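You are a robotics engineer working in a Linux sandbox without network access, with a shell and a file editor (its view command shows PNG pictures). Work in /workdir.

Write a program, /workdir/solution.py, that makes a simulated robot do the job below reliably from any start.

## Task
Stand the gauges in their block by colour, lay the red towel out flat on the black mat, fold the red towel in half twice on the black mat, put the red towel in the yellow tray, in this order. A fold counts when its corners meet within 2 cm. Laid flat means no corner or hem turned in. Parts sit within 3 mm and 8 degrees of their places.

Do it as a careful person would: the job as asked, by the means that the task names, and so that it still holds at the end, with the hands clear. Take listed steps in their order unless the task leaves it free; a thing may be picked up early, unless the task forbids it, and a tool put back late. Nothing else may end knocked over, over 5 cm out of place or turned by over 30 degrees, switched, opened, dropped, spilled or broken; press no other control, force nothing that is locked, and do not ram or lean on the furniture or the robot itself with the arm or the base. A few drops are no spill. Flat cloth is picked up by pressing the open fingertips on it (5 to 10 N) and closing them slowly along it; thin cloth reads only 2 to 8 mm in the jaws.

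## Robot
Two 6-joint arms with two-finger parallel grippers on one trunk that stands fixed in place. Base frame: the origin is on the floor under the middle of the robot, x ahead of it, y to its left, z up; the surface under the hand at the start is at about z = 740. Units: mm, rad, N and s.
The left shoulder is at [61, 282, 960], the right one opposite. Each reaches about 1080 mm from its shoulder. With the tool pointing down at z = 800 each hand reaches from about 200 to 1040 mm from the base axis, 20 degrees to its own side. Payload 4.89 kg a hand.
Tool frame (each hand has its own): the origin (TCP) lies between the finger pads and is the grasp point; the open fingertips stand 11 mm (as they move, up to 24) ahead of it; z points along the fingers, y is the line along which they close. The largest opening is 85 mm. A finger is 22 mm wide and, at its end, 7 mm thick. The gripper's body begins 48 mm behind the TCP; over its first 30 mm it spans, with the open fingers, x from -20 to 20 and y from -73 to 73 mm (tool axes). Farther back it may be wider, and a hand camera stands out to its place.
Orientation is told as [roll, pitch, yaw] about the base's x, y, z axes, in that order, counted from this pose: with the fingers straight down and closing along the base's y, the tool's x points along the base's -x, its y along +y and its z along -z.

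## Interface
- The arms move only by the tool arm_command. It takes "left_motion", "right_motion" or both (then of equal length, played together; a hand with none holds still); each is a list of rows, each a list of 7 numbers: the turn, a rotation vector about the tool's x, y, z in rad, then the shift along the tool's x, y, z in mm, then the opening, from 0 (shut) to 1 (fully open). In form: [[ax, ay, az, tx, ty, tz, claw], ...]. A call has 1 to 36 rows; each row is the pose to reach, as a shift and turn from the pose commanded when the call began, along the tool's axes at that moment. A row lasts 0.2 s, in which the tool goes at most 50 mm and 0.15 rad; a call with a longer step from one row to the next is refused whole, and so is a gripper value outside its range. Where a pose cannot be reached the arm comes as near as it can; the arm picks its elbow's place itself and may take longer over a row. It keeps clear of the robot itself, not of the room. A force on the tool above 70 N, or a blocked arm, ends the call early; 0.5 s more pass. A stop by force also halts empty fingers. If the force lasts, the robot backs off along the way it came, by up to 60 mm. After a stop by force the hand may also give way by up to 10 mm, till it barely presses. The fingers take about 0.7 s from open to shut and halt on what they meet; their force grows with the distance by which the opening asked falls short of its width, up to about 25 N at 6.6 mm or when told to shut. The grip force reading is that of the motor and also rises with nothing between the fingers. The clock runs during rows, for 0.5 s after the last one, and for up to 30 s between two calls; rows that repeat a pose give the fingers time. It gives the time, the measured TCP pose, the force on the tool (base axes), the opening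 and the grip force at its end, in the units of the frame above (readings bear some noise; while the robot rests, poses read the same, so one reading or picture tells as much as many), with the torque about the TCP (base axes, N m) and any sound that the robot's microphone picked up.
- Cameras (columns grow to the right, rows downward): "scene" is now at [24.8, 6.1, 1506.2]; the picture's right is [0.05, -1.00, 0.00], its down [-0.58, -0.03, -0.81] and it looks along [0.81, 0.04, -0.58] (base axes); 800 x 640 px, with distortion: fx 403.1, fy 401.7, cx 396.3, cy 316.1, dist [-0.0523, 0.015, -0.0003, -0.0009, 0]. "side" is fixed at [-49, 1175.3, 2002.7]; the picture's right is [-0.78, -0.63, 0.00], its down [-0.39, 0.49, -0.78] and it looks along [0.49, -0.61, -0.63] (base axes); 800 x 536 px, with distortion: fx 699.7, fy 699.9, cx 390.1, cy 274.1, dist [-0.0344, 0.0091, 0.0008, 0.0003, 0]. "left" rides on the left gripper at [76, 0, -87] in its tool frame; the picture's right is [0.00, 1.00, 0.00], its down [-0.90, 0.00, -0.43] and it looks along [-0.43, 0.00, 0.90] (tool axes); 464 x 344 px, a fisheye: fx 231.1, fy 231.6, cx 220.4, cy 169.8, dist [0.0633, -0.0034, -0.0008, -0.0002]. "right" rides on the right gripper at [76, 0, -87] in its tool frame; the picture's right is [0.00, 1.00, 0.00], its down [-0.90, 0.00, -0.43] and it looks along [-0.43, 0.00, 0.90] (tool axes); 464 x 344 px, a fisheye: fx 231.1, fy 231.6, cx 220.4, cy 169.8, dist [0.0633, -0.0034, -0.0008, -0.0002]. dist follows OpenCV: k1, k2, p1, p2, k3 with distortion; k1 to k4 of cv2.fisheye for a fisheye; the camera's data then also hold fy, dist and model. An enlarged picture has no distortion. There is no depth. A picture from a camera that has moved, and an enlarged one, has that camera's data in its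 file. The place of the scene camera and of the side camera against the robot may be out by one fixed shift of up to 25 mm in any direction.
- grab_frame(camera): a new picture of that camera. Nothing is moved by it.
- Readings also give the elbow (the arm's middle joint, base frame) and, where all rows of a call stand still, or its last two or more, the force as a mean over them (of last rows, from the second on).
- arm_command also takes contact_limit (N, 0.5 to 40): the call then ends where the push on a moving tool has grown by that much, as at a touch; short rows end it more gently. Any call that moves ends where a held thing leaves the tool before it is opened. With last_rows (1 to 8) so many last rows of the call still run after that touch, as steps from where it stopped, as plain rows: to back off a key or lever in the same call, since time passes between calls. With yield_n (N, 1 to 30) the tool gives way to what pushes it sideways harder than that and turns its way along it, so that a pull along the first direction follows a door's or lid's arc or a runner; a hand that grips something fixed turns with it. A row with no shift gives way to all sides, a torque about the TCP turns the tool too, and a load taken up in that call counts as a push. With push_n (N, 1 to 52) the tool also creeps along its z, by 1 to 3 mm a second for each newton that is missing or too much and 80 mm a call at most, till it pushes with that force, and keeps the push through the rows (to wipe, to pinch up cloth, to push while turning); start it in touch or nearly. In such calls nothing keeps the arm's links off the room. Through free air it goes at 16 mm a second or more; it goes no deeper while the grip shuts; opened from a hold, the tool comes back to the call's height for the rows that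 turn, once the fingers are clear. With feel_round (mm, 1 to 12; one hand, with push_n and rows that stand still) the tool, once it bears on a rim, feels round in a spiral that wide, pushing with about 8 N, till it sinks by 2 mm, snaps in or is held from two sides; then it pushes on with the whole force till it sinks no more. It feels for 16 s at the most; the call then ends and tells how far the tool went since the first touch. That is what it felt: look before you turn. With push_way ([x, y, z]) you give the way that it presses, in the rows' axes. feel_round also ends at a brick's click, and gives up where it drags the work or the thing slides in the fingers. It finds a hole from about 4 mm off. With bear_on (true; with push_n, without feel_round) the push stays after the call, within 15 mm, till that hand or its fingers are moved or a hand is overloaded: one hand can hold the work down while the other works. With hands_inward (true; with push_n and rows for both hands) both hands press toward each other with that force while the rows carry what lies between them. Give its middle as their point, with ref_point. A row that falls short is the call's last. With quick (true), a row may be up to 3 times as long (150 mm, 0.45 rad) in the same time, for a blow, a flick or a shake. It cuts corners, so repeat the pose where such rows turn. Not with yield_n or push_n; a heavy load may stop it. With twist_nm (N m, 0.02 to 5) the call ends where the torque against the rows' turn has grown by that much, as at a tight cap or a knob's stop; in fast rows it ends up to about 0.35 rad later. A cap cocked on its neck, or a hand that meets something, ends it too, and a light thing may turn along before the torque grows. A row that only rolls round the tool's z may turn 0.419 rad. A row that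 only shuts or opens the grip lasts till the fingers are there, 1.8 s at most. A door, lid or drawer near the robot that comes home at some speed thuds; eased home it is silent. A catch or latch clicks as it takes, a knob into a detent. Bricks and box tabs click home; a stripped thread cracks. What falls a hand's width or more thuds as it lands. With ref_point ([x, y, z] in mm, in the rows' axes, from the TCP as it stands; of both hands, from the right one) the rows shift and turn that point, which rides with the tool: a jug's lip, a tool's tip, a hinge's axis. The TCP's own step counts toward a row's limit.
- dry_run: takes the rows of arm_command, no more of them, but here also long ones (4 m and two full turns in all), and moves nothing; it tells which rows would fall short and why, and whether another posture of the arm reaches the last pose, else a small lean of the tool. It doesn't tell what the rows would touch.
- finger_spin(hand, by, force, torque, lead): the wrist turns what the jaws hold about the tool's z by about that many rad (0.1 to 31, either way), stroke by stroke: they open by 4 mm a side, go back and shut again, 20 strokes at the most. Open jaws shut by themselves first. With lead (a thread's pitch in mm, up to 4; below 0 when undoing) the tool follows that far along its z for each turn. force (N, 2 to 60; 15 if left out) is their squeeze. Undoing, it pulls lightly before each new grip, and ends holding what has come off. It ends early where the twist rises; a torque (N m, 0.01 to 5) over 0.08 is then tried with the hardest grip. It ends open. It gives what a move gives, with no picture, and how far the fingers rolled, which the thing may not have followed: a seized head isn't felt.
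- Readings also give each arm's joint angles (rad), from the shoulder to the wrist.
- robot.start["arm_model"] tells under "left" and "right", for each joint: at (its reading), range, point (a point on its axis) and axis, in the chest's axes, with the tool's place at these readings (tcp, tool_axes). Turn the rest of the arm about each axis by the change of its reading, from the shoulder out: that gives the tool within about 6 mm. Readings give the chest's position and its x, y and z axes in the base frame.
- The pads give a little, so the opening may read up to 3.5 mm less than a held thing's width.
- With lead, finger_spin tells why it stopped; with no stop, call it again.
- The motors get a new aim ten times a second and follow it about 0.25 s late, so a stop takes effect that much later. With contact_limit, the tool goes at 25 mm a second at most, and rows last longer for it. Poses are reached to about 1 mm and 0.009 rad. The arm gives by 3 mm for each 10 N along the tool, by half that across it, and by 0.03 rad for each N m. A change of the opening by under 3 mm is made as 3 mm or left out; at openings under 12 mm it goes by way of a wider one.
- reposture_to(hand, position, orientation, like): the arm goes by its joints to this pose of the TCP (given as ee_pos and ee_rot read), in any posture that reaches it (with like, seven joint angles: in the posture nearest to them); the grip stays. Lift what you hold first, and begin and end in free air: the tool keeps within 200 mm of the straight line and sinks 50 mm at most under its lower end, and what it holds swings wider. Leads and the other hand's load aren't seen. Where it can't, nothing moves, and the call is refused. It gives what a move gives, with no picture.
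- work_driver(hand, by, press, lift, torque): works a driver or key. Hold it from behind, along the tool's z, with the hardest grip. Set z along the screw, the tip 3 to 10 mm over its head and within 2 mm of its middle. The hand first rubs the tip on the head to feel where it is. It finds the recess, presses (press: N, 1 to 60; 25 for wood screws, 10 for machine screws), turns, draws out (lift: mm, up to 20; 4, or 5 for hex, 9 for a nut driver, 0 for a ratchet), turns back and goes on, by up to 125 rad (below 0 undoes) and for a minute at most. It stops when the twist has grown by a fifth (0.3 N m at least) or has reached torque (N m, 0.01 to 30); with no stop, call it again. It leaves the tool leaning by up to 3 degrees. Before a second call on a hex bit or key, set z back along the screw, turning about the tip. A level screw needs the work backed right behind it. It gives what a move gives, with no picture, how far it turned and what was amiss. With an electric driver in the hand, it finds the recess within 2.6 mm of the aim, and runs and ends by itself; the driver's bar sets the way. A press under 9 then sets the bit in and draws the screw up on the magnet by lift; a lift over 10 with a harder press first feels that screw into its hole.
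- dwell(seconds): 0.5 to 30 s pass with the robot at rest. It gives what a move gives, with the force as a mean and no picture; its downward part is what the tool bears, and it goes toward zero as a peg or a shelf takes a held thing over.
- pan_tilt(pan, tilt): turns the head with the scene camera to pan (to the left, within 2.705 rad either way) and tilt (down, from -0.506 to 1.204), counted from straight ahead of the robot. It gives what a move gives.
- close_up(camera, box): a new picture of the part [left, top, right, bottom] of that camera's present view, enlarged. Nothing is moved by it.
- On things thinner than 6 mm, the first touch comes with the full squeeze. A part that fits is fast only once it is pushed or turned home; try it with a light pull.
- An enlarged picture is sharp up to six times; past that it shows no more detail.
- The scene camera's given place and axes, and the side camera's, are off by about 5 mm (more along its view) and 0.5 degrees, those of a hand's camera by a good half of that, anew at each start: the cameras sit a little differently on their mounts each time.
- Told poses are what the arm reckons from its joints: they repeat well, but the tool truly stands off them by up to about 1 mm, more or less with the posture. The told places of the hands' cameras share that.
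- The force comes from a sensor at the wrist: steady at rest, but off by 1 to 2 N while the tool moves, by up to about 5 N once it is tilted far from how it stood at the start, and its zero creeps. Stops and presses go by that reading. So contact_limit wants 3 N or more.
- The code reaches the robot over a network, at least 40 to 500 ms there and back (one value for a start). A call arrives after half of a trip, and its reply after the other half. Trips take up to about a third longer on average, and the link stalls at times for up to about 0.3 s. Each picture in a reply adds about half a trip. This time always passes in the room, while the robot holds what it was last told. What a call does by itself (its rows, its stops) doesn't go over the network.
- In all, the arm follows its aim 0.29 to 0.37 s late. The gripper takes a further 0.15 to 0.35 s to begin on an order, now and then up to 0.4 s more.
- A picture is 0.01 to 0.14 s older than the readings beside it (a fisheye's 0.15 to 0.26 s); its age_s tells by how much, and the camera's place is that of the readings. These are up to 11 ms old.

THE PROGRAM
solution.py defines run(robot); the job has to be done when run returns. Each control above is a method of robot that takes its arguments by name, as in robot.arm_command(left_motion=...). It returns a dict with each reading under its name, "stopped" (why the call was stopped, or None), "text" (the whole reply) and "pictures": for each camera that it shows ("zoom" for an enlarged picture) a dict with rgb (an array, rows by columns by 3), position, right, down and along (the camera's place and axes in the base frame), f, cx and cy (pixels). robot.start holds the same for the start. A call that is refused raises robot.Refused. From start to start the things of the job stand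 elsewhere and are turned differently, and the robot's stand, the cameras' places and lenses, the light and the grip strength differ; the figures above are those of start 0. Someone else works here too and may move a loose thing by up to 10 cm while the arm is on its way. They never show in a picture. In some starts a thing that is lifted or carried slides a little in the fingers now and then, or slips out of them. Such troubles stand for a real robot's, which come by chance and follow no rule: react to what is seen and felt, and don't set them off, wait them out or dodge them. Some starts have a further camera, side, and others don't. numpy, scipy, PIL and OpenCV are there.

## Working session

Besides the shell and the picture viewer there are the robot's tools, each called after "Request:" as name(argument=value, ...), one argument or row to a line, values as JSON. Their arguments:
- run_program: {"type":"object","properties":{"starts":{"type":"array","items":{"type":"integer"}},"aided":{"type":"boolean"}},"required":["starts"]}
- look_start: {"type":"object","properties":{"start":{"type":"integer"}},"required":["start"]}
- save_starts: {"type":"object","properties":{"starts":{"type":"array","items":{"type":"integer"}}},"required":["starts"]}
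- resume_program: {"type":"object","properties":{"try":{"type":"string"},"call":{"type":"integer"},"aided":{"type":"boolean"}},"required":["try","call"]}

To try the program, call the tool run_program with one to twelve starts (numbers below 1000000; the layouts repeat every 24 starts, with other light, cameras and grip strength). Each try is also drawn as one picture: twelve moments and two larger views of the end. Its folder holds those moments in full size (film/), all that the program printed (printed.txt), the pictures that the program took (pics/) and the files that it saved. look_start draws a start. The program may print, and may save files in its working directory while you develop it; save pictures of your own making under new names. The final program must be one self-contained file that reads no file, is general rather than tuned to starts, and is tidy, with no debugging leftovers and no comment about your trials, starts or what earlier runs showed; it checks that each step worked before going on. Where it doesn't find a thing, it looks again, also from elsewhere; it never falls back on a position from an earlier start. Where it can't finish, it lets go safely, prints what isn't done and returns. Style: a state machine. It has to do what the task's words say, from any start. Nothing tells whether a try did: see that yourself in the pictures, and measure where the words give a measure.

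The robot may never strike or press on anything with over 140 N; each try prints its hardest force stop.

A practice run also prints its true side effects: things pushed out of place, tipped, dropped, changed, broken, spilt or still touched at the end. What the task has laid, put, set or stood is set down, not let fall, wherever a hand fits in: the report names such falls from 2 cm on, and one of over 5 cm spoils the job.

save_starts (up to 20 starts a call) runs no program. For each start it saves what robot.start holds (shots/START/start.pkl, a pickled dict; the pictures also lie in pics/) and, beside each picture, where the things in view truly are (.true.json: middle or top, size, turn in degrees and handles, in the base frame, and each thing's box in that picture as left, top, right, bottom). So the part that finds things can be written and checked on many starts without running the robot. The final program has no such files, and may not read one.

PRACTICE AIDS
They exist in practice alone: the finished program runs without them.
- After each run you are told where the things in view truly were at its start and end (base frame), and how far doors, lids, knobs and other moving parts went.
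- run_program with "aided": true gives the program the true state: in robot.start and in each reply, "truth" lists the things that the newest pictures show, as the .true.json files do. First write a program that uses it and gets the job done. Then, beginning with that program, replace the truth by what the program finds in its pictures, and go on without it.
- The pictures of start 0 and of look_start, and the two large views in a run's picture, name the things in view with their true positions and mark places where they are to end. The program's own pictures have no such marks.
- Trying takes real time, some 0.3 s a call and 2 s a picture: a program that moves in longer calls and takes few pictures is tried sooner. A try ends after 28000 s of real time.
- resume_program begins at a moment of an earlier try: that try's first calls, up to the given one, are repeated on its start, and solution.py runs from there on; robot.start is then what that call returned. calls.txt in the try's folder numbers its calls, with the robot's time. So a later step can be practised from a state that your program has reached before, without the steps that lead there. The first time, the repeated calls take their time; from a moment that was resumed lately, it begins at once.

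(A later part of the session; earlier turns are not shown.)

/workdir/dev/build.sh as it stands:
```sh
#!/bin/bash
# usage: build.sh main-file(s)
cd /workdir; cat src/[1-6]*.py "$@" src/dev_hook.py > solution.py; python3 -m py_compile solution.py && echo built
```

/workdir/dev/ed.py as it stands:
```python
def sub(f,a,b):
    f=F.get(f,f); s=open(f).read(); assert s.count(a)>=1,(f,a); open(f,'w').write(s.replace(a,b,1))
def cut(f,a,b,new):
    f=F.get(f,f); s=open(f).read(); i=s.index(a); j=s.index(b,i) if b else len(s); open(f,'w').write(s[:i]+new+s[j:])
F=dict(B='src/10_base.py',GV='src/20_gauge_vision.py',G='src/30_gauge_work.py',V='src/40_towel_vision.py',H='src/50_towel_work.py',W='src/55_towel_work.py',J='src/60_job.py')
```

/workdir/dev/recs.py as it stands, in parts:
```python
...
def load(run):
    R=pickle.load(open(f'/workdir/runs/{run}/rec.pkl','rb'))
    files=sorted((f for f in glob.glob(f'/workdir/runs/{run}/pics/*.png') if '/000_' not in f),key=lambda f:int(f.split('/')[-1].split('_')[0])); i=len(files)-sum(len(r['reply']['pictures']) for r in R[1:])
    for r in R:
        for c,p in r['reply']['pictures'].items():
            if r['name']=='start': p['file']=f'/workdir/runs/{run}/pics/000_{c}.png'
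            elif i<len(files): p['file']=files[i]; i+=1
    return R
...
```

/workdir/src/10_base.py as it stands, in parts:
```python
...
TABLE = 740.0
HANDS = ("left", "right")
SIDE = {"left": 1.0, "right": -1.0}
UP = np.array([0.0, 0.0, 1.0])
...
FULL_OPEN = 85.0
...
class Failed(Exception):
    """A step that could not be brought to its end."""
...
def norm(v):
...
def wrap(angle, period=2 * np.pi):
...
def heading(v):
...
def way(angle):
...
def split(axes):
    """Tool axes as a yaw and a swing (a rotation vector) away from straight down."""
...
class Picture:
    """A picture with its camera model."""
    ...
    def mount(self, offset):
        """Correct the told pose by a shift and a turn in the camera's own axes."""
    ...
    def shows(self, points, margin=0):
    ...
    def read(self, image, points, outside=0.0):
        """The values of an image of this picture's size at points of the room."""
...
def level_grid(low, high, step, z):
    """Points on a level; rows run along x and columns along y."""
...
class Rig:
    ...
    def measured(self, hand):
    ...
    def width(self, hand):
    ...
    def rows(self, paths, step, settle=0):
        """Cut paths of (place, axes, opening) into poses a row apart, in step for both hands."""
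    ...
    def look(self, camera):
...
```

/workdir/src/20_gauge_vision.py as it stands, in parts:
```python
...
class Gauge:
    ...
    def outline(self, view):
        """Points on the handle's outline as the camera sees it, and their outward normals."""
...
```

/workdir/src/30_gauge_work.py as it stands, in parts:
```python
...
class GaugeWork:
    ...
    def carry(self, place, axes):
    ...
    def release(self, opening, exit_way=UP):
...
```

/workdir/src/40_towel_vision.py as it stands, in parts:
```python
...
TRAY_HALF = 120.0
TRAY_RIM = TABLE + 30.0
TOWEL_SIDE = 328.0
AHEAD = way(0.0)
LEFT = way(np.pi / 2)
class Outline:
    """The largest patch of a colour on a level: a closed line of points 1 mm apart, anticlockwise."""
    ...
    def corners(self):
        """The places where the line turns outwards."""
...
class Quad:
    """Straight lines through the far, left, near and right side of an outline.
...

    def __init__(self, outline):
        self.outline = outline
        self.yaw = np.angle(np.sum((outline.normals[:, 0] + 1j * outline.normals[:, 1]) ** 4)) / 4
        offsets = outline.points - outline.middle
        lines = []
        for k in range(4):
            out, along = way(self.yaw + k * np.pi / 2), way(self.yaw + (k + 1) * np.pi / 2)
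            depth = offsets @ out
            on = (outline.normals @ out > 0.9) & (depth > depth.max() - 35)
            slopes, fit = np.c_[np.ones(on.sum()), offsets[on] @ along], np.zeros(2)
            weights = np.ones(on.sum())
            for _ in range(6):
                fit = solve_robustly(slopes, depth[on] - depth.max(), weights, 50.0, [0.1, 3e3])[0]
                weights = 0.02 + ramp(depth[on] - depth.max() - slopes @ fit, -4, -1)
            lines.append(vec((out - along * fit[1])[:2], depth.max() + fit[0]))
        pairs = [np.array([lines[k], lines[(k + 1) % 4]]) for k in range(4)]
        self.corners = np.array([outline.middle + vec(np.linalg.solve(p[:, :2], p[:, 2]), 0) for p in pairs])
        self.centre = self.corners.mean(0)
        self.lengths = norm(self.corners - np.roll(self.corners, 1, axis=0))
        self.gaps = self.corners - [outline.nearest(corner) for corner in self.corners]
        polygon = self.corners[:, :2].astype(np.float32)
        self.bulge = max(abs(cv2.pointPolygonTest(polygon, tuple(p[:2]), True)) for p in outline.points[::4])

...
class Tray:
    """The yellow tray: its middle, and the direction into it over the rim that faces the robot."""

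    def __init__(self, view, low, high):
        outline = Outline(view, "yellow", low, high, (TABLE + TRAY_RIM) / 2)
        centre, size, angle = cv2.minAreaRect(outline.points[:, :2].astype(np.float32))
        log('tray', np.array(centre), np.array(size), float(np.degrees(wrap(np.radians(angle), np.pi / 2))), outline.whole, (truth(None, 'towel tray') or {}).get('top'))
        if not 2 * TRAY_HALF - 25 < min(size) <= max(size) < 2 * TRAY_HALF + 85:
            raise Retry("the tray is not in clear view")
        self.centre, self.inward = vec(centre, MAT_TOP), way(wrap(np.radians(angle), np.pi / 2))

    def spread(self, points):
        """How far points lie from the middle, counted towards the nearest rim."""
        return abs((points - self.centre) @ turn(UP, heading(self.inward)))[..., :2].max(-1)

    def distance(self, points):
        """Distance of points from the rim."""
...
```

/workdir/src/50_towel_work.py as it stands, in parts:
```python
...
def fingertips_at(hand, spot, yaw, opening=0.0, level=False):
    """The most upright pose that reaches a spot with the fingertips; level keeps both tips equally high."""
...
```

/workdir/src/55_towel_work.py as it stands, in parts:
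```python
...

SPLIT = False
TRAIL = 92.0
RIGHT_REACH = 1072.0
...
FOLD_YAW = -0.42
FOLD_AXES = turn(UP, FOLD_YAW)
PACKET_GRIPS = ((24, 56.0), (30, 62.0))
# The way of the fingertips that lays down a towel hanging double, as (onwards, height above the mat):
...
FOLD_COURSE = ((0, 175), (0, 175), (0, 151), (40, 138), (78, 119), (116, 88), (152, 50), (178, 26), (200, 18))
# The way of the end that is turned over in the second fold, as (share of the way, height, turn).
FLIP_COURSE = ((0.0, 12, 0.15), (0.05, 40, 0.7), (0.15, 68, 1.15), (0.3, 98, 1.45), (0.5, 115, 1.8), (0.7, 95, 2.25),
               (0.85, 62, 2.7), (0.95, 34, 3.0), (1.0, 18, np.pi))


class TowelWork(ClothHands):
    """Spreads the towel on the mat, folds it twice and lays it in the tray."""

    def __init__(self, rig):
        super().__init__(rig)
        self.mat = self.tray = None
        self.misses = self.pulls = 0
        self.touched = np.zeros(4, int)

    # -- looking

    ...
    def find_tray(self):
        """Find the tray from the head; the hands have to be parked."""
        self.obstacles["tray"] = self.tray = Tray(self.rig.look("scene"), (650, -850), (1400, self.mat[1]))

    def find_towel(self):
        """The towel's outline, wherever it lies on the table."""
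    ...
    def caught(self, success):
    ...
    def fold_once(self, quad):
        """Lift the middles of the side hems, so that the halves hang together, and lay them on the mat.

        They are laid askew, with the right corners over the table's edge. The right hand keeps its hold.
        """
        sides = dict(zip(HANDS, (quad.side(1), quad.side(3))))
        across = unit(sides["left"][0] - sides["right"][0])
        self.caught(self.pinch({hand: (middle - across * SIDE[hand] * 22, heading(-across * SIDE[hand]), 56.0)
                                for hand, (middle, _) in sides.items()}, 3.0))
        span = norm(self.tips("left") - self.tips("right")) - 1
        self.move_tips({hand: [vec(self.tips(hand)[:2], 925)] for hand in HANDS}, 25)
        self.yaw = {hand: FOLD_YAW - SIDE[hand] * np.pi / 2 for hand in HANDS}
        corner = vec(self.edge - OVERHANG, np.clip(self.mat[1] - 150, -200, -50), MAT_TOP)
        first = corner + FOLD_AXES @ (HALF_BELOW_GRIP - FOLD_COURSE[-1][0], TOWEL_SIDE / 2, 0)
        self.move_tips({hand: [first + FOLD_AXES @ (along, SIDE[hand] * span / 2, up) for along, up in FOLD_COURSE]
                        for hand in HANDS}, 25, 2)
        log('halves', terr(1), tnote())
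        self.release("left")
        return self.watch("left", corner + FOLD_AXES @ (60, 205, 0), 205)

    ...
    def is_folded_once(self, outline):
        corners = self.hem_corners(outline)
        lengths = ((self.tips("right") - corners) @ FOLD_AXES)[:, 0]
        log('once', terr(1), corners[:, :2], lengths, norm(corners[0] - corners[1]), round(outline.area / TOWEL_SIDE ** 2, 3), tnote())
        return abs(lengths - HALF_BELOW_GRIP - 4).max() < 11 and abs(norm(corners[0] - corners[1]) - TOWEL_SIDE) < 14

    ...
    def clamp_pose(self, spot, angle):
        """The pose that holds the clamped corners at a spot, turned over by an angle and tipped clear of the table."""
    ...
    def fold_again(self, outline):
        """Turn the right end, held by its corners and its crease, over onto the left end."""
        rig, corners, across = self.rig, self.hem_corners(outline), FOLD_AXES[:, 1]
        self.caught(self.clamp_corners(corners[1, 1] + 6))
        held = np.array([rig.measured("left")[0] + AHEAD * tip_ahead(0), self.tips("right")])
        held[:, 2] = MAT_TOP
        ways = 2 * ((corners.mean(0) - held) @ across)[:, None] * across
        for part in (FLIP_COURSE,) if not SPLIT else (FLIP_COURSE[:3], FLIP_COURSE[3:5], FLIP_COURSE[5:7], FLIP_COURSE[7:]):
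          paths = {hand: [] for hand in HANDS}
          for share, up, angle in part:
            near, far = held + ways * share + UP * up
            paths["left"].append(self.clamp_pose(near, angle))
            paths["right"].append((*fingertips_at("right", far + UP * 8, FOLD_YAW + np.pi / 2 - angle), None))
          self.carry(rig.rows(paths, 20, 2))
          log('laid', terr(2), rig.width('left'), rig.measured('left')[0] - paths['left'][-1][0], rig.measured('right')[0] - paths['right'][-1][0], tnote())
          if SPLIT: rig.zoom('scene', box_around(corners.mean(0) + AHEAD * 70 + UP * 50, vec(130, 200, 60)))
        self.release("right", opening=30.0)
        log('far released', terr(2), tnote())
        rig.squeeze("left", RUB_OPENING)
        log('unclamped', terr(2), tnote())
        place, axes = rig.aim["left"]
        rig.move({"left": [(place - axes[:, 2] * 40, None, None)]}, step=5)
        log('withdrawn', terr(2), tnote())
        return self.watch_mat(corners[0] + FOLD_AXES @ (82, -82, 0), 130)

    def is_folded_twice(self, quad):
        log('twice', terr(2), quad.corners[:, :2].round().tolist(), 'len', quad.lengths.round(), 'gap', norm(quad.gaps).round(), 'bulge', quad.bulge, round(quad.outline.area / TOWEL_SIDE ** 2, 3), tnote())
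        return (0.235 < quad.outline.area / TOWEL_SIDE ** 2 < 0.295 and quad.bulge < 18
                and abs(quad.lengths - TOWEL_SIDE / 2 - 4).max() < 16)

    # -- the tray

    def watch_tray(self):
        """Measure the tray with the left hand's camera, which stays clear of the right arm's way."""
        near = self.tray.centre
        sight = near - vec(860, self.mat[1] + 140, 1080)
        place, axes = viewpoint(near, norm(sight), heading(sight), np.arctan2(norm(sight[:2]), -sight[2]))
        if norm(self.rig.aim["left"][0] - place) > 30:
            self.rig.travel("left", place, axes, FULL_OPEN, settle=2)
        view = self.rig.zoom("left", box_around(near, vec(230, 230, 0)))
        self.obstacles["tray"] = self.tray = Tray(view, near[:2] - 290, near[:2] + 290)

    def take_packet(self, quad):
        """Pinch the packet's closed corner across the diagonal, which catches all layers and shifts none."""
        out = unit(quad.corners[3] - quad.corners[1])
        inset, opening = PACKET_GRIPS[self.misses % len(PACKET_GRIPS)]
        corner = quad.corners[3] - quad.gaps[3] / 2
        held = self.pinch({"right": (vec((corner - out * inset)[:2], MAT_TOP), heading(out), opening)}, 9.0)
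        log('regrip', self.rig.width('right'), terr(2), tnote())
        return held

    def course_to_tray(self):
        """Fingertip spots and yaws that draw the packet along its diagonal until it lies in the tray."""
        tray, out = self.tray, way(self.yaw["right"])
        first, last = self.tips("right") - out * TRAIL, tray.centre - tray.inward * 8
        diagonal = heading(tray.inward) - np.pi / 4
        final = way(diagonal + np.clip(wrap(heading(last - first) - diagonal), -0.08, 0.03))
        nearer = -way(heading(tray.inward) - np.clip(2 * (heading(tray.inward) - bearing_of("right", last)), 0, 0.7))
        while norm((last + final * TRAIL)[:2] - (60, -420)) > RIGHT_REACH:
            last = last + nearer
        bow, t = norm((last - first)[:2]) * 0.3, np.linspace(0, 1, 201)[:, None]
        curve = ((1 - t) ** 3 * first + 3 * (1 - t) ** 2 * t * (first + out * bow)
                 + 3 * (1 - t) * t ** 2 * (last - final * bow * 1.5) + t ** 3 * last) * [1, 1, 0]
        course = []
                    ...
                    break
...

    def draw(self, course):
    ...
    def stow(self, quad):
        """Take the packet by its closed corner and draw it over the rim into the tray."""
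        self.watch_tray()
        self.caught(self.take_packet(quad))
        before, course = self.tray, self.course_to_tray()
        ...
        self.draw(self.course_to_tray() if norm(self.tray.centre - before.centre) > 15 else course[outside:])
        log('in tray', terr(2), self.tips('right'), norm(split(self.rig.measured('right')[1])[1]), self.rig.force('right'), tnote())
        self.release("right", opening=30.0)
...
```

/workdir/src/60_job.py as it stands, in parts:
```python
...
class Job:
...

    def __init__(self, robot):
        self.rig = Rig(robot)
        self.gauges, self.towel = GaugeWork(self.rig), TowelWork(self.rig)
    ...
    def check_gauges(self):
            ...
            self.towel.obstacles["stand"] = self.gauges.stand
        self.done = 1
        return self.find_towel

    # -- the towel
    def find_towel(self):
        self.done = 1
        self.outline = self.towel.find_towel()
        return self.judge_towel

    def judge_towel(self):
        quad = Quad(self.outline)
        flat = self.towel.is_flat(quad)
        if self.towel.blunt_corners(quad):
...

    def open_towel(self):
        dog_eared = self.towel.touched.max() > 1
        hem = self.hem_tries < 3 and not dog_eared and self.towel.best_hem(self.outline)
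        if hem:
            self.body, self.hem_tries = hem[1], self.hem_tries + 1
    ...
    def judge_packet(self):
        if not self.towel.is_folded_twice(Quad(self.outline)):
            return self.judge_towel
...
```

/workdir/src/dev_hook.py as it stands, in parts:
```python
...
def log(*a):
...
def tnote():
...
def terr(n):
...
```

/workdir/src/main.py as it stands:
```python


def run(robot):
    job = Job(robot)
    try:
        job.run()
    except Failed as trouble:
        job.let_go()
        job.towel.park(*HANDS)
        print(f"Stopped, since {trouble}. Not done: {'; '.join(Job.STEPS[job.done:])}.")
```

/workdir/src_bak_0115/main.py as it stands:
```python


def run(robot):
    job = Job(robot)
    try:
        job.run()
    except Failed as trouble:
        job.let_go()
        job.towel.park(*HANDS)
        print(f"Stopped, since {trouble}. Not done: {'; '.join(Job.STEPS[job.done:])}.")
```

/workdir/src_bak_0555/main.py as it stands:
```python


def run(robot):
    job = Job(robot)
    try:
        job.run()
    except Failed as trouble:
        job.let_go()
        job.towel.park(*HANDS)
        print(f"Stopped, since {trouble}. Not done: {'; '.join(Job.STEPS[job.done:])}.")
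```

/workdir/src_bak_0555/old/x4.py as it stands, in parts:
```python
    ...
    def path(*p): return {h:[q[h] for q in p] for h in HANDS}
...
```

View /workdir/dev/v.png

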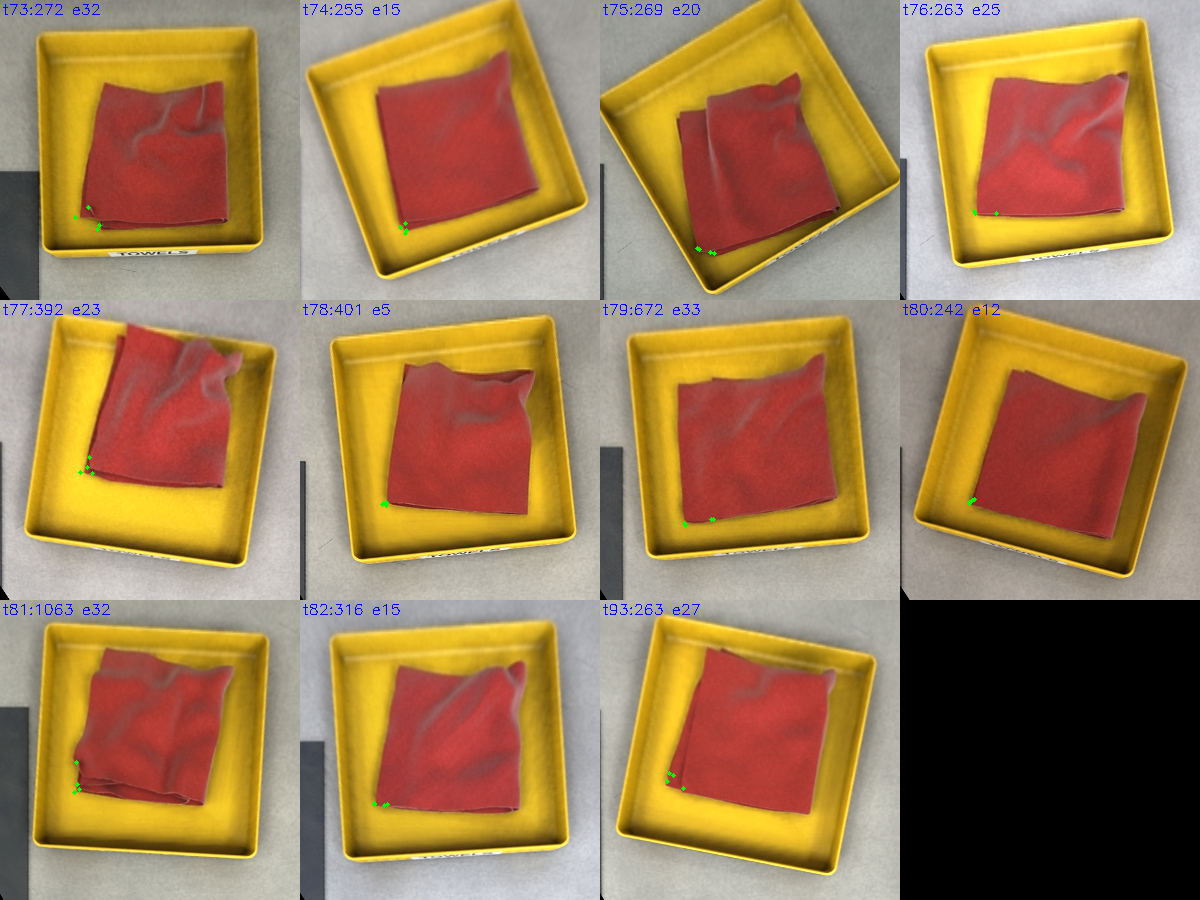

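```bash
cd /workdir && python3 - <<'EOF'
exec(open('dev/ed.py').read())
sub('W','SPLIT = False\n','')
sub('W','PACKET_GRIPS = ((24, 56.0), (30, 62.0))','PACKET_GRIPS = ((24, 76.0), (26, FULL_OPEN))\nPACKET_THICKNESS = 4.8')
cut('W','# The way of the end that is turned over','\n\nclass TowelWork','''# The way of the end that is turned over in the second fold, as (share of the way, height, turn).
# It comes down early, so that the crease does not roll past the middle.
FLIP_COURSE = ((0.0, 14, 0.15), (0.05, 40, 0.7), (0.15, 68, 1.15), (0.3, 95, 1.5), (0.5, 98, 1.95), (0.65, 73, 2.4),
               (0.8, 44, 2.8), (0.9, 27, 3.0), (1.0, 18, np.pi))
FLIP_SHORTFALL = FOLD_AXES @ (-1.0, 5.0, 0.0)
''')
sub('W','heading(-across * SIDE[hand]), 56.0)','heading(-across * SIDE[hand]), 46.0)')
sub('W','abs(norm(corners[0] - corners[1]) - TOWEL_SIDE) < 14','abs(norm(corners[0] - corners[1]) - TOWEL_SIDE + 2) < 10')
cut('W','        ways = 2 * ((corners.mean(0) - held)','        self.release("right", opening=30.0)','''        ways = 2 * ((corners.mean(0) - held) @ across)[:, None] * across - FLIP_SHORTFALL
        paths = {hand: [] for hand in HANDS}
        for share, up, angle in FLIP_COURSE:
            near, far = held + ways * share + UP * up
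            paths["left"].append(self.clamp_pose(near, angle))
            paths["right"].append((*fingertips_at("right", far - UP * 6 * share, FOLD_YAW + np.pi / 2 - angle), None))
        self.carry(rig.rows(paths, 20, 2))
        log('laid', terr(2), rig.width('left'), rig.measured('left')[0] - paths['left'][-1][0], rig.measured('right')[0] - paths['right'][-1][0], tnote())
''')
sub('W','def is_folded_twice(self, quad):','def is_folded_twice(self, quad, handled):\n        """Whether this is the packet of four layers; once it has been handled it may be less square."""')
cut('W','        return (0.235 < quad.outline.area','\n    # -- the tray','''        slack = 2.2 if handled else 1.0
        return (abs(quad.outline.area / TOWEL_SIDE ** 2 - 0.26) < 0.035 * slack and quad.bulge < 20 * slack
                and abs(quad.lengths - TOWEL_SIDE / 2).max() < 24 * slack)
''')
sub('J','self.towel.is_folded_twice(Quad(self.outline))','self.towel.is_folded_twice(Quad(self.outline), self.done == 3)')
sub('W','''        self.obstacles["tray"] = self.tray = Tray(self.rig.look("scene"), (650, -850), (1400, self.mat[1]))''',
'''        self.measure_tray(Outline(self.rig.look("scene"), "yellow", (650, -850), (1400, self.mat[1]), TRAY_LEVEL))

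    def measure_tray(self, outline):
        self.obstacles["tray"] = self.tray = Tray(outline)''')
sub('W','"""Measure the tray with the left hand\'s camera, which stays clear of the right arm\'s way."""','"""The tray\'s outline, seen by the left hand\'s camera, which stays clear of the right arm\'s way."""')
sub('W','        self.obstacles["tray"] = self.tray = Tray(view, near[:2] - 290, near[:2] + 290)','        return Outline(view, "yellow", near[:2] - 290, near[:2] + 290, TRAY_LEVEL)')
cut('V','    def __init__(self, view, low, high):\n        outline = Outline(view, "yellow"','        centre, size','    def __init__(self, outline):\n')
sub('V','way(wrap(np.radians(angle), np.pi / 2))\n','''way(wrap(np.radians(angle), np.pi / 2))
        self.extent = np.percentile(self.spread(outline.points), 95)

    def has_moved(self, outline):
        """Whether some of the tray, which may be partly hidden, now shows outside the place where it was."""
        return np.percentile(self.spread(outline.points), 95) > self.extent + 14
''')
sub('V','TRAY_RIM = TABLE + 30.0\n','TRAY_RIM = TABLE + 30.0\nTRAY_LEVEL = TRAY_RIM - 9.0\n')
sub('W','tray.centre - tray.inward * 8','tray.centre - tray.inward * 5')
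sub('W','''"""Pinch the packet's closed corner across the diagonal, which catches all layers and shifts none."""''','''"""Pinch the packet's closed corner from both sides; a grip too thin for all layers is tried once more."""''')
sub('W','        return held\n','        return held and (self.rig.width("right") > PACKET_THICKNESS or self.misses > 0)\n')
cut('W','        self.watch_tray()\n        self.caught',"        log('in tray'",'''        self.measure_tray(self.watch_tray())
        self.caught(self.take_packet(quad))
        course = self.course_to_tray()
        outside = max(1, sum(self.tray.spread(spot) > TRAY_HALF for spot, _ in course))
        self.draw(course[:outside])
        log('at rim', terr(2), tnote())
        course, seen = course[outside:], self.watch_tray()
        if self.tray.has_moved(seen):
            self.measure_tray(seen)
            course = self.course_to_tray()
        self.draw(course)
''')
sub('J','''    def open_towel(self):
''','''    def open_towel(self):
        if self.rig.now["clock"] > self.PATIENCE:
            raise Failed("the towel has taken too long")
''')
sub('J','''
    def __init__(self, robot):''','''    PATIENCE = 1000.0

    def __init__(self, robot):''')
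EOF
dev/build.sh src/main.py; cat src/30_gauge_work.py
```

```text
built


# ---------------------------------------------------------------- working with the gauges

class Grasp:
    """A way to take a gauge: the tool's pose and opening, and how the gauge then sits in the tool."""

    def __init__(self, gauge, place, axes, opening, endwise=False):
        self.place, self.axes, self.opening, self.endwise = place, axes, opening, endwise
        self.colour = gauge.colour
        self.centre = axes.T @ (gauge.centre - place)
        self.axis = axes.T @ gauge.axis
        self.exit = unit(UP - axes[:, 2]) if gauge.tilt > 0.1 else UP

    def resembles(self, other):
        return norm(self.place - other.place) < 3.5 and norm(turn_between(self.axes, other.axes)) < 0.12

    def upright_at(self, tip, yaw):
        """The tool's pose that holds the gauge upright with the end of its pin at tip."""
        axes = tool(yaw, np.arctan2(-self.axis[0], -self.axis[2]))
        return tip + UP * TIP - axes @ self.centre, axes


class GaugeWork:
    """Brings the six gauges into the block with the left hand."""

    hand = "left"

    def __init__(self, rig):
        self.rig = rig
        self.block, self.stand = new_block(), None
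        self.gauges = {}
        self.attempts = dict.fromkeys(COLOURS, 0)
        self.blocked = []

    @property
    def plates(self):
        return [self.block] + [self.stand] * (self.stand is not None)

    def hole(self, colour):
        return self.block.holes()[COLOURS.index(colour)]

    def seated(self, colour):
        gauge = self.gauges.get(colour)
        if gauge is None or gauge.tilt > 0.14:
            return False
        off = gauge.centre - UP * HANDLE_HALF - self.hole(colour)
        return norm(off[:2]) < 4 and abs(off[2]) < 3

    # -- looking

    def view(self, target, half, distance, yaw=0.0, slant=0.0):
        """A close picture of a box around the target; the camera slants as the arm's reach needs."""
        for slant in slant + np.arange(8) * 0.1:
            place, axes = viewpoint(target, distance, yaw, slant)
            if spare_reach(self.hand, place, axes) > 8:
                break
        self.rig.travel(self.hand, place, axes, FULL_OPEN, height=min(890.0, max(place[2], 860.0)), settle=2)
        return self.rig.zoom(self.hand, box_around(target, half))

    def overview(self, shift=0.0):
        middle = vec(self.block.top[0] - 135, self.block.top[1] + 20, TABLE + 15)
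        views = []
        for side in (-1, 1):
            place, axes = viewpoint(middle + (shift, side * 85, 0), 390, 0.0, 0.12)
            self.rig.travel(self.hand, place, axes, FULL_OPEN, settle=2)
            views.append(self.rig.zoom(self.hand, box_around(middle, np.array([190, 190, 0]))))
        return views, middle[:2] - (215, 220), middle[:2] + (215, 220)

    def find_block(self, scene):
        """Find the block from the head, then measure it and the hand camera from close by."""
        rig, block = self.rig, self.block
        if block.search([scene], (620, -100), (1000, 700), np.arange(-6, 6) * np.pi / 12) < 0.25:
            raise Retry("the gauge block is not in sight")
        views, low, high = self.overview()
        rig.balance(self.hand, views[0], low, high)
        rig.balance(self.hand, views[1], low, high)
        block.search(views[:1], block.top[:2] - 60, block.top[:2] + 60, np.arange(-18, 18) * np.pi / 36)
        rim = np.array([way(a) for a in np.arange(12) * np.pi / 6])

        def ring_match(yaw):
            block.yaw = yaw
            return sum(views[0].read(views[0].likeness(c), hole + rim * (radius - 1.5)).mean()
                       for c, hole, radius in zip(COLOURS, block.holes(), block.radii))
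        block.yaw = max((block.yaw, wrap(block.yaw + np.pi)), key=ring_match)
        close = [self.view(block.top, np.array([48, 72, 0]), 220, yaw, slant)
                 for yaw, slant in ((1.2, 0.3), (0, 0.75), (0, 0.2), (-1.2, 0.3))]
        rig.seat[self.hand], spread = calibrate(views + close, block)
        log('block', block.top, block.yaw * 1000, 'seat', rig.seat[self.hand] * [1, 1, 1, 57, 57, 57], spread)

    def survey(self):
        """Find the stand and the gauges that are not seated; what is missing is looked for from other places."""
        self.gauges = {c: gauge for c, gauge in self.gauges.items() if self.seated(c)}
        for shift in (0.0, 70.0, -90.0):
            views, low, high = self.overview(shift)
            self.find_stand(views, low + 60, high - 60)
            wide = 90 * (shift != 0)
            for colour in COLOURS:
                if colour not in self.gauges:
                    gauge = find_gauge(colour, views, low - wide, high + wide, self.plates)
                    if gauge:
                        self.gauges[colour] = gauge
                    log('survey', colour, *describe(self.rig, gauge))
            if len(self.gauges) == len(COLOURS):
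                break

    def check_block(self):
        """Look at the block from two sides; tells whether every gauge is seen to stand in its hole."""
        views = [self.view(self.block.top + UP * 20, np.array([42, 66, 20]), 250, yaw, 0.35) for yaw in (-0.8, 0.8)]
        for colour in COLOURS:
            if self.seated(colour) and self.gauges[colour].score > 0:
                continue
            self.gauges[colour] = Gauge(colour, self.hole(colour) + UP * HANDLE_HALF, UP).sharpen(views)
            log('check', colour, *describe(self.rig, self.gauges[colour]))
            if self.gauges[colour].score < 0.35 or not self.seated(colour):
                del self.gauges[colour]
        return len(self.gauges) == len(COLOURS)

    def find_stand(self, views, low, high):
        stand = new_stand()
        fit = stand.search(views, low, high, np.arange(-18, 18) * np.pi / 36)
        self.stand = stand if fit > 0.35 else None
        seen = refine_stand(views, stand) if self.stand else None
        log('stand', fit, stand.top, stand.yaw, seen, truth(None, 'drip stand'))

    def locate(self, colour, views, near):
        gauge = find_gauge(colour, views, near[:2] - 40, near[:2] + 40, self.plates)
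        log('locate', colour, *describe(self.rig, gauge))
        if gauge is None:
            raise Retry(f"the {colour} gauge is no longer where it was")
        self.gauges[colour] = gauge
        return gauge

    # -- planning

    def clearance(self, points, ignore=None):
        """How far points stay from the things on the table, and from the card behind the block."""
        low = points[points[:, 2] < TABLE + 110]
        things = self.plates + [g for c, g in self.gauges.items() if c != ignore]
        gaps = [thing.distance(low).min() for thing in things] if len(low) else []
        return min(gaps + [self.block.top[0] + 125 - points[:, 0].max(), 30.0])

    def room(self, place, axes, opening, exit_way, ignore, load=None):
        """The clearance of the hand at a pose and on its way out; below zero if it cannot be there."""
        away = place + exit_way * 60
        spare = min(spare_reach(self.hand, p, axes) for p in (place, away, vec(away[:2], 890)))
        if spare < 8:
            return spare - 58
        points = hand_points(opening) @ axes.T + place
        if min(points[:, 2].min() - 0.5, arm_posture(self.hand, place, axes)[2][:, 2].min() - 75) < TABLE:
            return -40.0
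        if load is not None:
            points = np.vstack([points, load])
        return self.clearance(np.vstack([points + exit_way * d for d in (0, 8, 18, 35)]), ignore)

    def upright_grasps(self, gauge):
        flat = heading(gauge.axes[:, 0])
        for yaw in wrap(flat + np.arange(8) * np.pi / 4):
            for lean in (0.17, 0.0):
                axes = tool(yaw, lean)
                place = gauge.centre - UP * 1.5 - axes[:, 2] * tip_ahead(20)
                place -= way(yaw) * (-10 * np.tan(lean))
                for opening in (40.0, 30.0):
                    yield Grasp(gauge, place, axes, opening), 1.2 * abs(yaw) + 3 * (lean == 0) + (opening < 40)

    def tilted_grasps(self, gauge):
        """Grasps across the handle from which a turn of the hand brings the gauge upright."""
        for side in (1, -1):
            yaw = wrap(heading(gauge.axis * side))
            for final in np.radians((10, 25, 38, 50, 60, 68)):
                for final in (final, -final):
                    lean = final - side * gauge.tilt
                    if abs(lean) > 0.95 or final * side < -0.2:
                        continue
                    axes = tool(yaw, lean)
                    for along, (opening, cost) in itertools.product((4, 9), ((36.0, 0), (28.0, 1), (24.5, 2.5))):
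                        place = self.reach_down(gauge.centre + gauge.axis * along, gauge, axes)
                        yield Grasp(gauge, place, axes, opening), (
                            4 * abs(abs(final) - min(0.87, gauge.tilt / 2)) + cost + (along > 4))

    def reach_down(self, spot, gauge, axes, width=20.0):
        """The tool's place that has the pads at this spot, as deep as the ground lets the fingertips go."""
        under = [p.top[2] for p in self.plates if p.distance(vec(gauge.centre[:2], TABLE)) < 0]
        place = spot - axes[:, 2] * (tip_ahead(width) - 11)
        lowest = place[2] + axes[2, 2] * tip_ahead(width) - 11 * abs(axes[2, 0])
        return place + UP * max(0.0, (under[0] if under else TABLE) + 2.6 - lowest)

    def shifting_grasps(self, gauge):
        """Grasps from straight above, across or end to end, that serve to lay a gauge down elsewhere."""
        for quarter in range(4):
            axes = tool(wrap(heading(gauge.axis) + quarter * np.pi / 2))
            if quarter % 2 == 0:
                for along, opening in ((0, 36.0), (0, 27.0), (10, 27.0), (-10, 27.0)):
                    place = self.reach_down(gauge.centre + gauge.axis * along, gauge, axes)
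                    yield Grasp(gauge, place, axes, opening), abs(along) / 10 + (opening < 36)
            elif abs(gauge.axis[2]) < 0.2:
                for aside in (0, 3, -3, 6, -6):
                    for opening in (74.0, 68.0):
                        spot = gauge.centre - gauge.axis * PIN_LENGTH / 2 + axes[:, 0] * aside
                        place = self.reach_down(spot, gauge, axes, 58.0)
                        yield Grasp(gauge, place, axes, opening, True), 2 + abs(aside) / 4 + (opening < 74) / 2

    def best_grasp(self, gauge, candidates, usable=lambda grasp: True):
        """The grasp with the most room for the least cost, and its room."""
        rated = []
        for grasp, cost in candidates:
            room = self.room(grasp.place, grasp.axes, grasp.opening, grasp.exit, gauge.colour)
            room -= 4 * sum(grasp.resembles(other) for other in self.blocked)
            rated.append((min(room, 7.0) * 1.5 - cost, room, grasp))
        rated.sort(key=lambda r: -r[0])
        return next(((grasp, room) for _, room, grasp in rated[:12] if usable(grasp)), (None, -50.0))

    def best_yaw(self, grasp, hole):
        """The hand's yaw for standing the held gauge in a hole, and the room that it leaves."""
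        handle = hole + UP * (HANDLE_HALF + 1) + Gauge.CORNERS * [1, 1, 0.99]
        best = (-np.inf, 0.0, -50.0)
        for yaw in sorted(np.arange(-7, 8) * np.pi / 8, key=abs):
            if 7.0 - abs(yaw) <= best[0]:
                break
            place, axes = grasp.upright_at(hole - UP * PIN_LENGTH, yaw)
            room = self.room(place, axes, 32.0, UP, grasp.colour, handle + UP * 7)
            best = max(best, (min(room, 7.0) - abs(yaw), yaw, room))
        return best[1:]

    def best_rest(self, grasp):
        """An open hole of the drip stand and a yaw for standing the held gauge there, with the room."""
        options = []
        for i, hole in enumerate(self.stand.holes() if self.stand else []):
            others = [g.distance(hole + UP * 20) for c, g in self.gauges.items() if c != grasp.colour]
            if min(others, default=99) > 20:
                yaw, room = self.best_yaw(grasp, hole)
                options.append((min(room, 7.0) - abs(yaw) - hole[0] / 100, i, yaw, room))
        return max(options)[1:] if options else (None, 0.0, -50.0)

    def plan(self, gauge):
        """What to do with a gauge next: (kind of move, grasp, room)."""
        if gauge.tilt < 0.1:
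            hole = self.hole(gauge.colour)
            grasp, room = self.best_grasp(gauge, self.upright_grasps(gauge),
                                          lambda g: self.best_yaw(g, hole)[1] > 1.5)
            return "seat", grasp, room
        grasp, room = self.best_grasp(gauge, self.tilted_grasps(gauge), lambda g: self.best_rest(g)[2] > 3)
        if room > 2:
            return "raise", grasp, room
        other, other_room = self.best_grasp(gauge, self.shifting_grasps(gauge))
        return ("shift", other, other_room - 3) if other_room > room else ("raise", grasp, room - 3)

    def choose(self):
        """The gauge to handle next: leaning ones, then standing ones, then lying ones, given room."""
        def rank(gauge):
            kind = 0 if 0.1 < gauge.tilt < 1.2 else 1 if gauge.tilt <= 0.1 else 2
            return self.attempts[gauge.colour] // 4, kind, -self.hole(gauge.colour)[0]
        waiting = sorted((g for c, g in self.gauges.items() if not self.seated(c) and self.attempts[c] < 10),
                         key=rank)
        rooms = []
        for gauge in waiting:
            kind, grasp, room = self.plan(gauge)
            log('choose', gauge.colour, kind, room)
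            if room > 2:
                return gauge
            rooms.append(room if grasp else -np.inf)
        return waiting[int(np.argmax(rooms))] if rooms and max(rooms) > -12 else None

    # -- handling

    def holds(self):
        return self.rig.width(self.hand) > 13

    def carry(self, place, axes):
        self.rig.travel(self.hand, place, axes, settle=2)
        if not self.holds():
            raise Retry("the gauge has slipped from the fingers")
        if norm(self.rig.measured(self.hand)[0] - place) > 4:
            self.rig.travel(self.hand, place, axes, settle=2)

    def pick(self, gauge):
        """Measure the gauge from close by and take it; returns the kind of move and the grasp."""
        rig, hand, colour = self.rig, self.hand, gauge.colour
        self.attempts[colour] += 1
        half = np.array([42, 42, 25])
        kind, grasp, _ = self.plan(gauge)
        yaw = np.clip(split(grasp.axes)[0], -1.6, 1.6) if grasp else 0.0
        views = [self.view(gauge.centre, half, 225, yaw, 0.0)]
        if kind != "seat":
            side = wrap(heading(gauge.axis) + np.pi / 2, np.pi)
            views.append(self.view(gauge.centre, half, 260, side, 0.6))
            gauge = self.locate(colour, views, gauge.centre)
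            kind, grasp, _ = self.plan(gauge)
        if grasp is None:
            raise Retry(f"there is no room to take the {colour} gauge")
        rig.travel(hand, grasp.place + grasp.exit * 55, grasp.axes, grasp.opening, settle=3)
        views.append(rig.zoom(hand, box_around(gauge.centre, half * 0.8)))
        before, gauge = gauge, self.locate(colour, views, gauge.centre)
        if norm(gauge.centre - before.centre) > 8 or gauge.match(views[-1]) < 0.25:
            raise Retry(f"the {colour} gauge has moved")
        place = grasp.place + (gauge.centre - before.centre) * [1, 1, kind != "seat" and gauge.tilt < 1.2]
        if kind == "seat":
            place[2] += gauge.centre[2] - before.centre[2]
        axes = grasp.axes
        place = max((place + axes[:, 1] * aside for aside in (0, 1.3, -1.3)),
                    key=lambda p: min(self.room(p, axes, grasp.opening, grasp.exit, colour), 3.5))
        log('pick', colour, kind, place, np.degrees(split(axes)[0]), np.degrees(norm(split(axes)[1])), grasp.opening)
        rig.trim(hand, place + grasp.exit * (32 if kind == "seat" else 25), axes)
        if rig.go(hand, place, step=5, contact_limit=5)["stopped"]:
            short = (rig.measured(hand)[0] - place) @ grasp.exit
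            log('stopped short', short, rig.force(hand))
            rig.go(hand, rig.aim[hand][0] + grasp.exit * (1.5 if short < 4 else 45), step=15)
            if short >= 4:
                self.blocked.append(grasp)
                raise Retry(f"the fingers met something on their way to the {colour} gauge")
        rig.move({hand: [(None, None, w) for w in np.linspace(grasp.opening, 54 if grasp.endwise else 15, 6)[1:]]
                  + [(None, None, 0.0)]}, settle=3)
        held = Grasp(gauge, *rig.measured(hand), grasp.opening, grasp.endwise)
        width = rig.width(hand)
        log('gripped', width, rig.now['left_grasp_force'], rig.force(hand), held.centre, held.axis)
        if not (54 < width < 63 if grasp.endwise else 15 < width < 23):
            self.release(grasp.opening, grasp.exit)
            raise Retry(f"the fingers did not close on the {colour} gauge")
        held.centre[1] *= grasp.endwise
        del self.gauges[colour]
        rig.go(hand, rig.aim[hand][0] + grasp.exit * 32, step=12)
        return kind, held

    def release(self, opening, exit_way=UP):
        rig, hand = self.rig, self.hand
        rig.squeeze(hand, opening, 4)
        rig.go(hand, rig.aim[hand][0] + exit_way * 45, step=15)

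    def insert(self, held, hole, yaw, slack):
        """Lower the pin into a hole until the handle bears; feel for the hole if the pin meets the rim."""
        rig, hand = self.rig, self.hand
        rim, axes = held.upright_at(hole, yaw)
        down = (axes.T @ -UP).tolist()

        def depth():
            return rim[2] - rig.measured(hand)[0][2]

        rig.trim(hand, rim + UP * 4, axes)
        stopped = rig.go(hand, rim - UP * 6, step=1.5, contact_limit=4)["stopped"]
        log('enter', depth(), rig.force(hand), stopped and stopped[:40])
        if stopped and depth() < 5 and self.holds():
            reply = rig.move({hand: [HOLD] * 3}, push_n=8, feel_round=4 + slack, push_way=down)
            rig.aim[hand] = rig.measured(hand)
            log('felt', depth(), rig.measured(hand)[0] - rim, rig.force(hand), reply['text'][-300:].replace('\n', '|'))
        for limit in (6, 12):
            if 3 < depth() < PIN_LENGTH - 1.5 and self.holds():
                rig.go(hand, vec(rig.aim[hand][0][:2], rim[2] - PIN_LENGTH - 4), step=3, contact_limit=limit)
                log('down', depth(), rig.force(hand))
        return depth()

    def seat(self, held):
        rig, hand, colour = self.rig, self.hand, held.colour
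        hole = self.hole(colour)
        yaw, _ = self.best_yaw(held, hole)
        self.carry(*held.upright_at(hole + UP * 16, yaw))
        view = rig.zoom(hand, box_around(hole + UP * 22, np.array([28, 28, 30])))
        i = COLOURS.index(colour)
        ring = find_circle(view, view.likeness(colour), hole, self.block.radii[i])
        log('ring', None if ring is None else ring - hole, 'truth', *describe(rig, None, colour))
        if ring is not None:
            hole = ring
        depth = self.insert(held, hole, yaw, 0)
        self.finish(held, hole, depth)

    def finish(self, held, hole, depth):
        """Let go of a gauge that is in its hole; lay down one that is not."""
        if not self.holds():
            raise Retry("the gauge has slipped from the fingers")
        if depth < 9:
            self.rig.go(self.hand, self.rig.aim[self.hand][0] + UP * 25, step=10)
            self.shift(held)
            raise Retry(f"the {held.colour} gauge did not go into its hole")
        self.release(32.0)
        self.gauges[held.colour] = Gauge(held.colour, hole + UP * HANDLE_HALF, UP)
        log('placed', *describe(self.rig, self.gauges[held.colour]))

    def raise_up(self, held):
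        i, yaw, _ = self.best_rest(held)
        if i is None:
            return self.seat(held)
        hole = self.stand.holes()[i]
        self.carry(*held.upright_at(hole + UP * 16, yaw))
        self.finish(held, hole, self.insert(held, hole, yaw, 2))

    def shift(self, held):
        """Lay or stand the held gauge on a free part of the table, as it sits in the fingers."""
        rig, hand = self.rig, self.hand
        spots = level_grid(self.block.top[:2] - (265, 90), self.block.top[:2] + (-225, 130), 15, TABLE + 10)
        ring = np.array([way(a) * r for a in np.arange(8) * np.pi / 4 for r in (20, 45)])
        spot = max(spots.reshape(-1, 3), key=lambda s: self.clearance(s + ring) - norm(s - spots.mean((0, 1))) / 50)
        if held.endwise:
            axes = tool()
        elif abs(held.axis[2]) > 0.8:
            axes = held.upright_at(spot, 0.0)[1]
        else:
            axes = tool(np.pi / 2, np.arctan2(held.axis[2] * np.sign(held.axis[0]), abs(held.axis[0])))
        axis = axes @ held.axis
        centre = vec(spot[:2], TABLE + max(HANDLE_FLAT, TIP * abs(axis[2])))
        place = centre - axes @ held.centre
        self.carry(place + UP * 14, axes)
        rig.go(hand, place - UP * 8, step=2.5, contact_limit=3.5)
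        rig.go(hand, rig.aim[hand][0] + UP * 0.8)
        self.release(76.0 if held.endwise else 36.0)
        self.gauges[held.colour] = Gauge(held.colour, centre, axis)

    def handle(self, gauge):
        kind, held = self.pick(gauge)
        {"seat": self.seat, "raise": self.raise_up, "shift": self.shift}[kind](held)
```

```bash
cd /workdir && python3 - <<'EOF'
exec(open('dev/ed.py').read())
sub('J','''        self.done = 1
        self.outline = self.towel.find_towel()
''','''        self.outline = self.towel.find_towel()
''')
sub('J','''        quad = Quad(self.outline)
        flat =''','''        quad, self.done = Quad(self.outline), 1
        flat =''')
EOF
dev/build.sh src/main.py; cd /tmp && cat > /tmp/t2.py <<'EOF'
import sys,glob,re,numpy as np,cv2; sys.path[:0]=['/workdir','/workdir/dev']
import recs, solution as S
S.log=lambda *a:None; S.truth=lambda *a:None
for f in sorted(glob.glob('/workdir/runs/045_start*/log.txt'))[:9]:
    name=f.split('/')[-2]; R=recs.load(name); T=None; s=name[-2:]
    seat=[x for x in open(f) if '] block ' in x]
    for l in [l for l in open(f) if '] tray ' in l][1:3]:
        n=int(l[1:].split()[0]); p=np.array(eval(l[l.rindex('['):]))
        z=dict(R[n]['reply']['pictures']['zoom']); z['rgb']=cv2.imread(z['file'])[:,:,::-1]; v=S.Picture(z)
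        v.mount(np.array(eval(seat[0].split('seat')[1].rsplit(']',1)[0]+']'))/[1,1,1,57,57,57])
        g=S.level_grid(p[:2]-200,p[:2]+200,6,740).reshape(-1,3); c=v.read(v.rgb,g[v.shows(g)]).astype(float); c=c[c.min(1)>0.72*c.max(1)]; b=c.sum(1); v.white=np.median(c[b>0.75*np.percentile(b,85)],axis=0)
        o=S.Outline(v,'yellow',p[:2]-290,p[:2]+290,S.TRAY_LEVEL)
        if T is None: T=S.Tray(o); s+=' err %s ext %.0f'%((T.centre-p)[:2].round(),T.extent)
        else: s+=' moved %s %.0f'%(T.has_moved(o),np.percentile(T.spread(o.points),95))
    print(s)
EOF
python3 /tmp/t2.py
```

```text
built
72 err [ 5. -3.] ext 146 moved False 146
73 err [3. 1.] ext 139 moved False 139
74 err [ 1. -1.] ext 145 moved False 145
75 err [ 0. -4.] ext 146 moved False 146
76 err [ 5. -0.] ext 141 moved False 141
77 err [1. 4.] ext 137 moved False 138
78 err [3. 3.] ext 141 moved False 141
79 err [4. 1.] ext 140 moved False 140
80 err [ 3. -1.] ext 140 moved False 140
```

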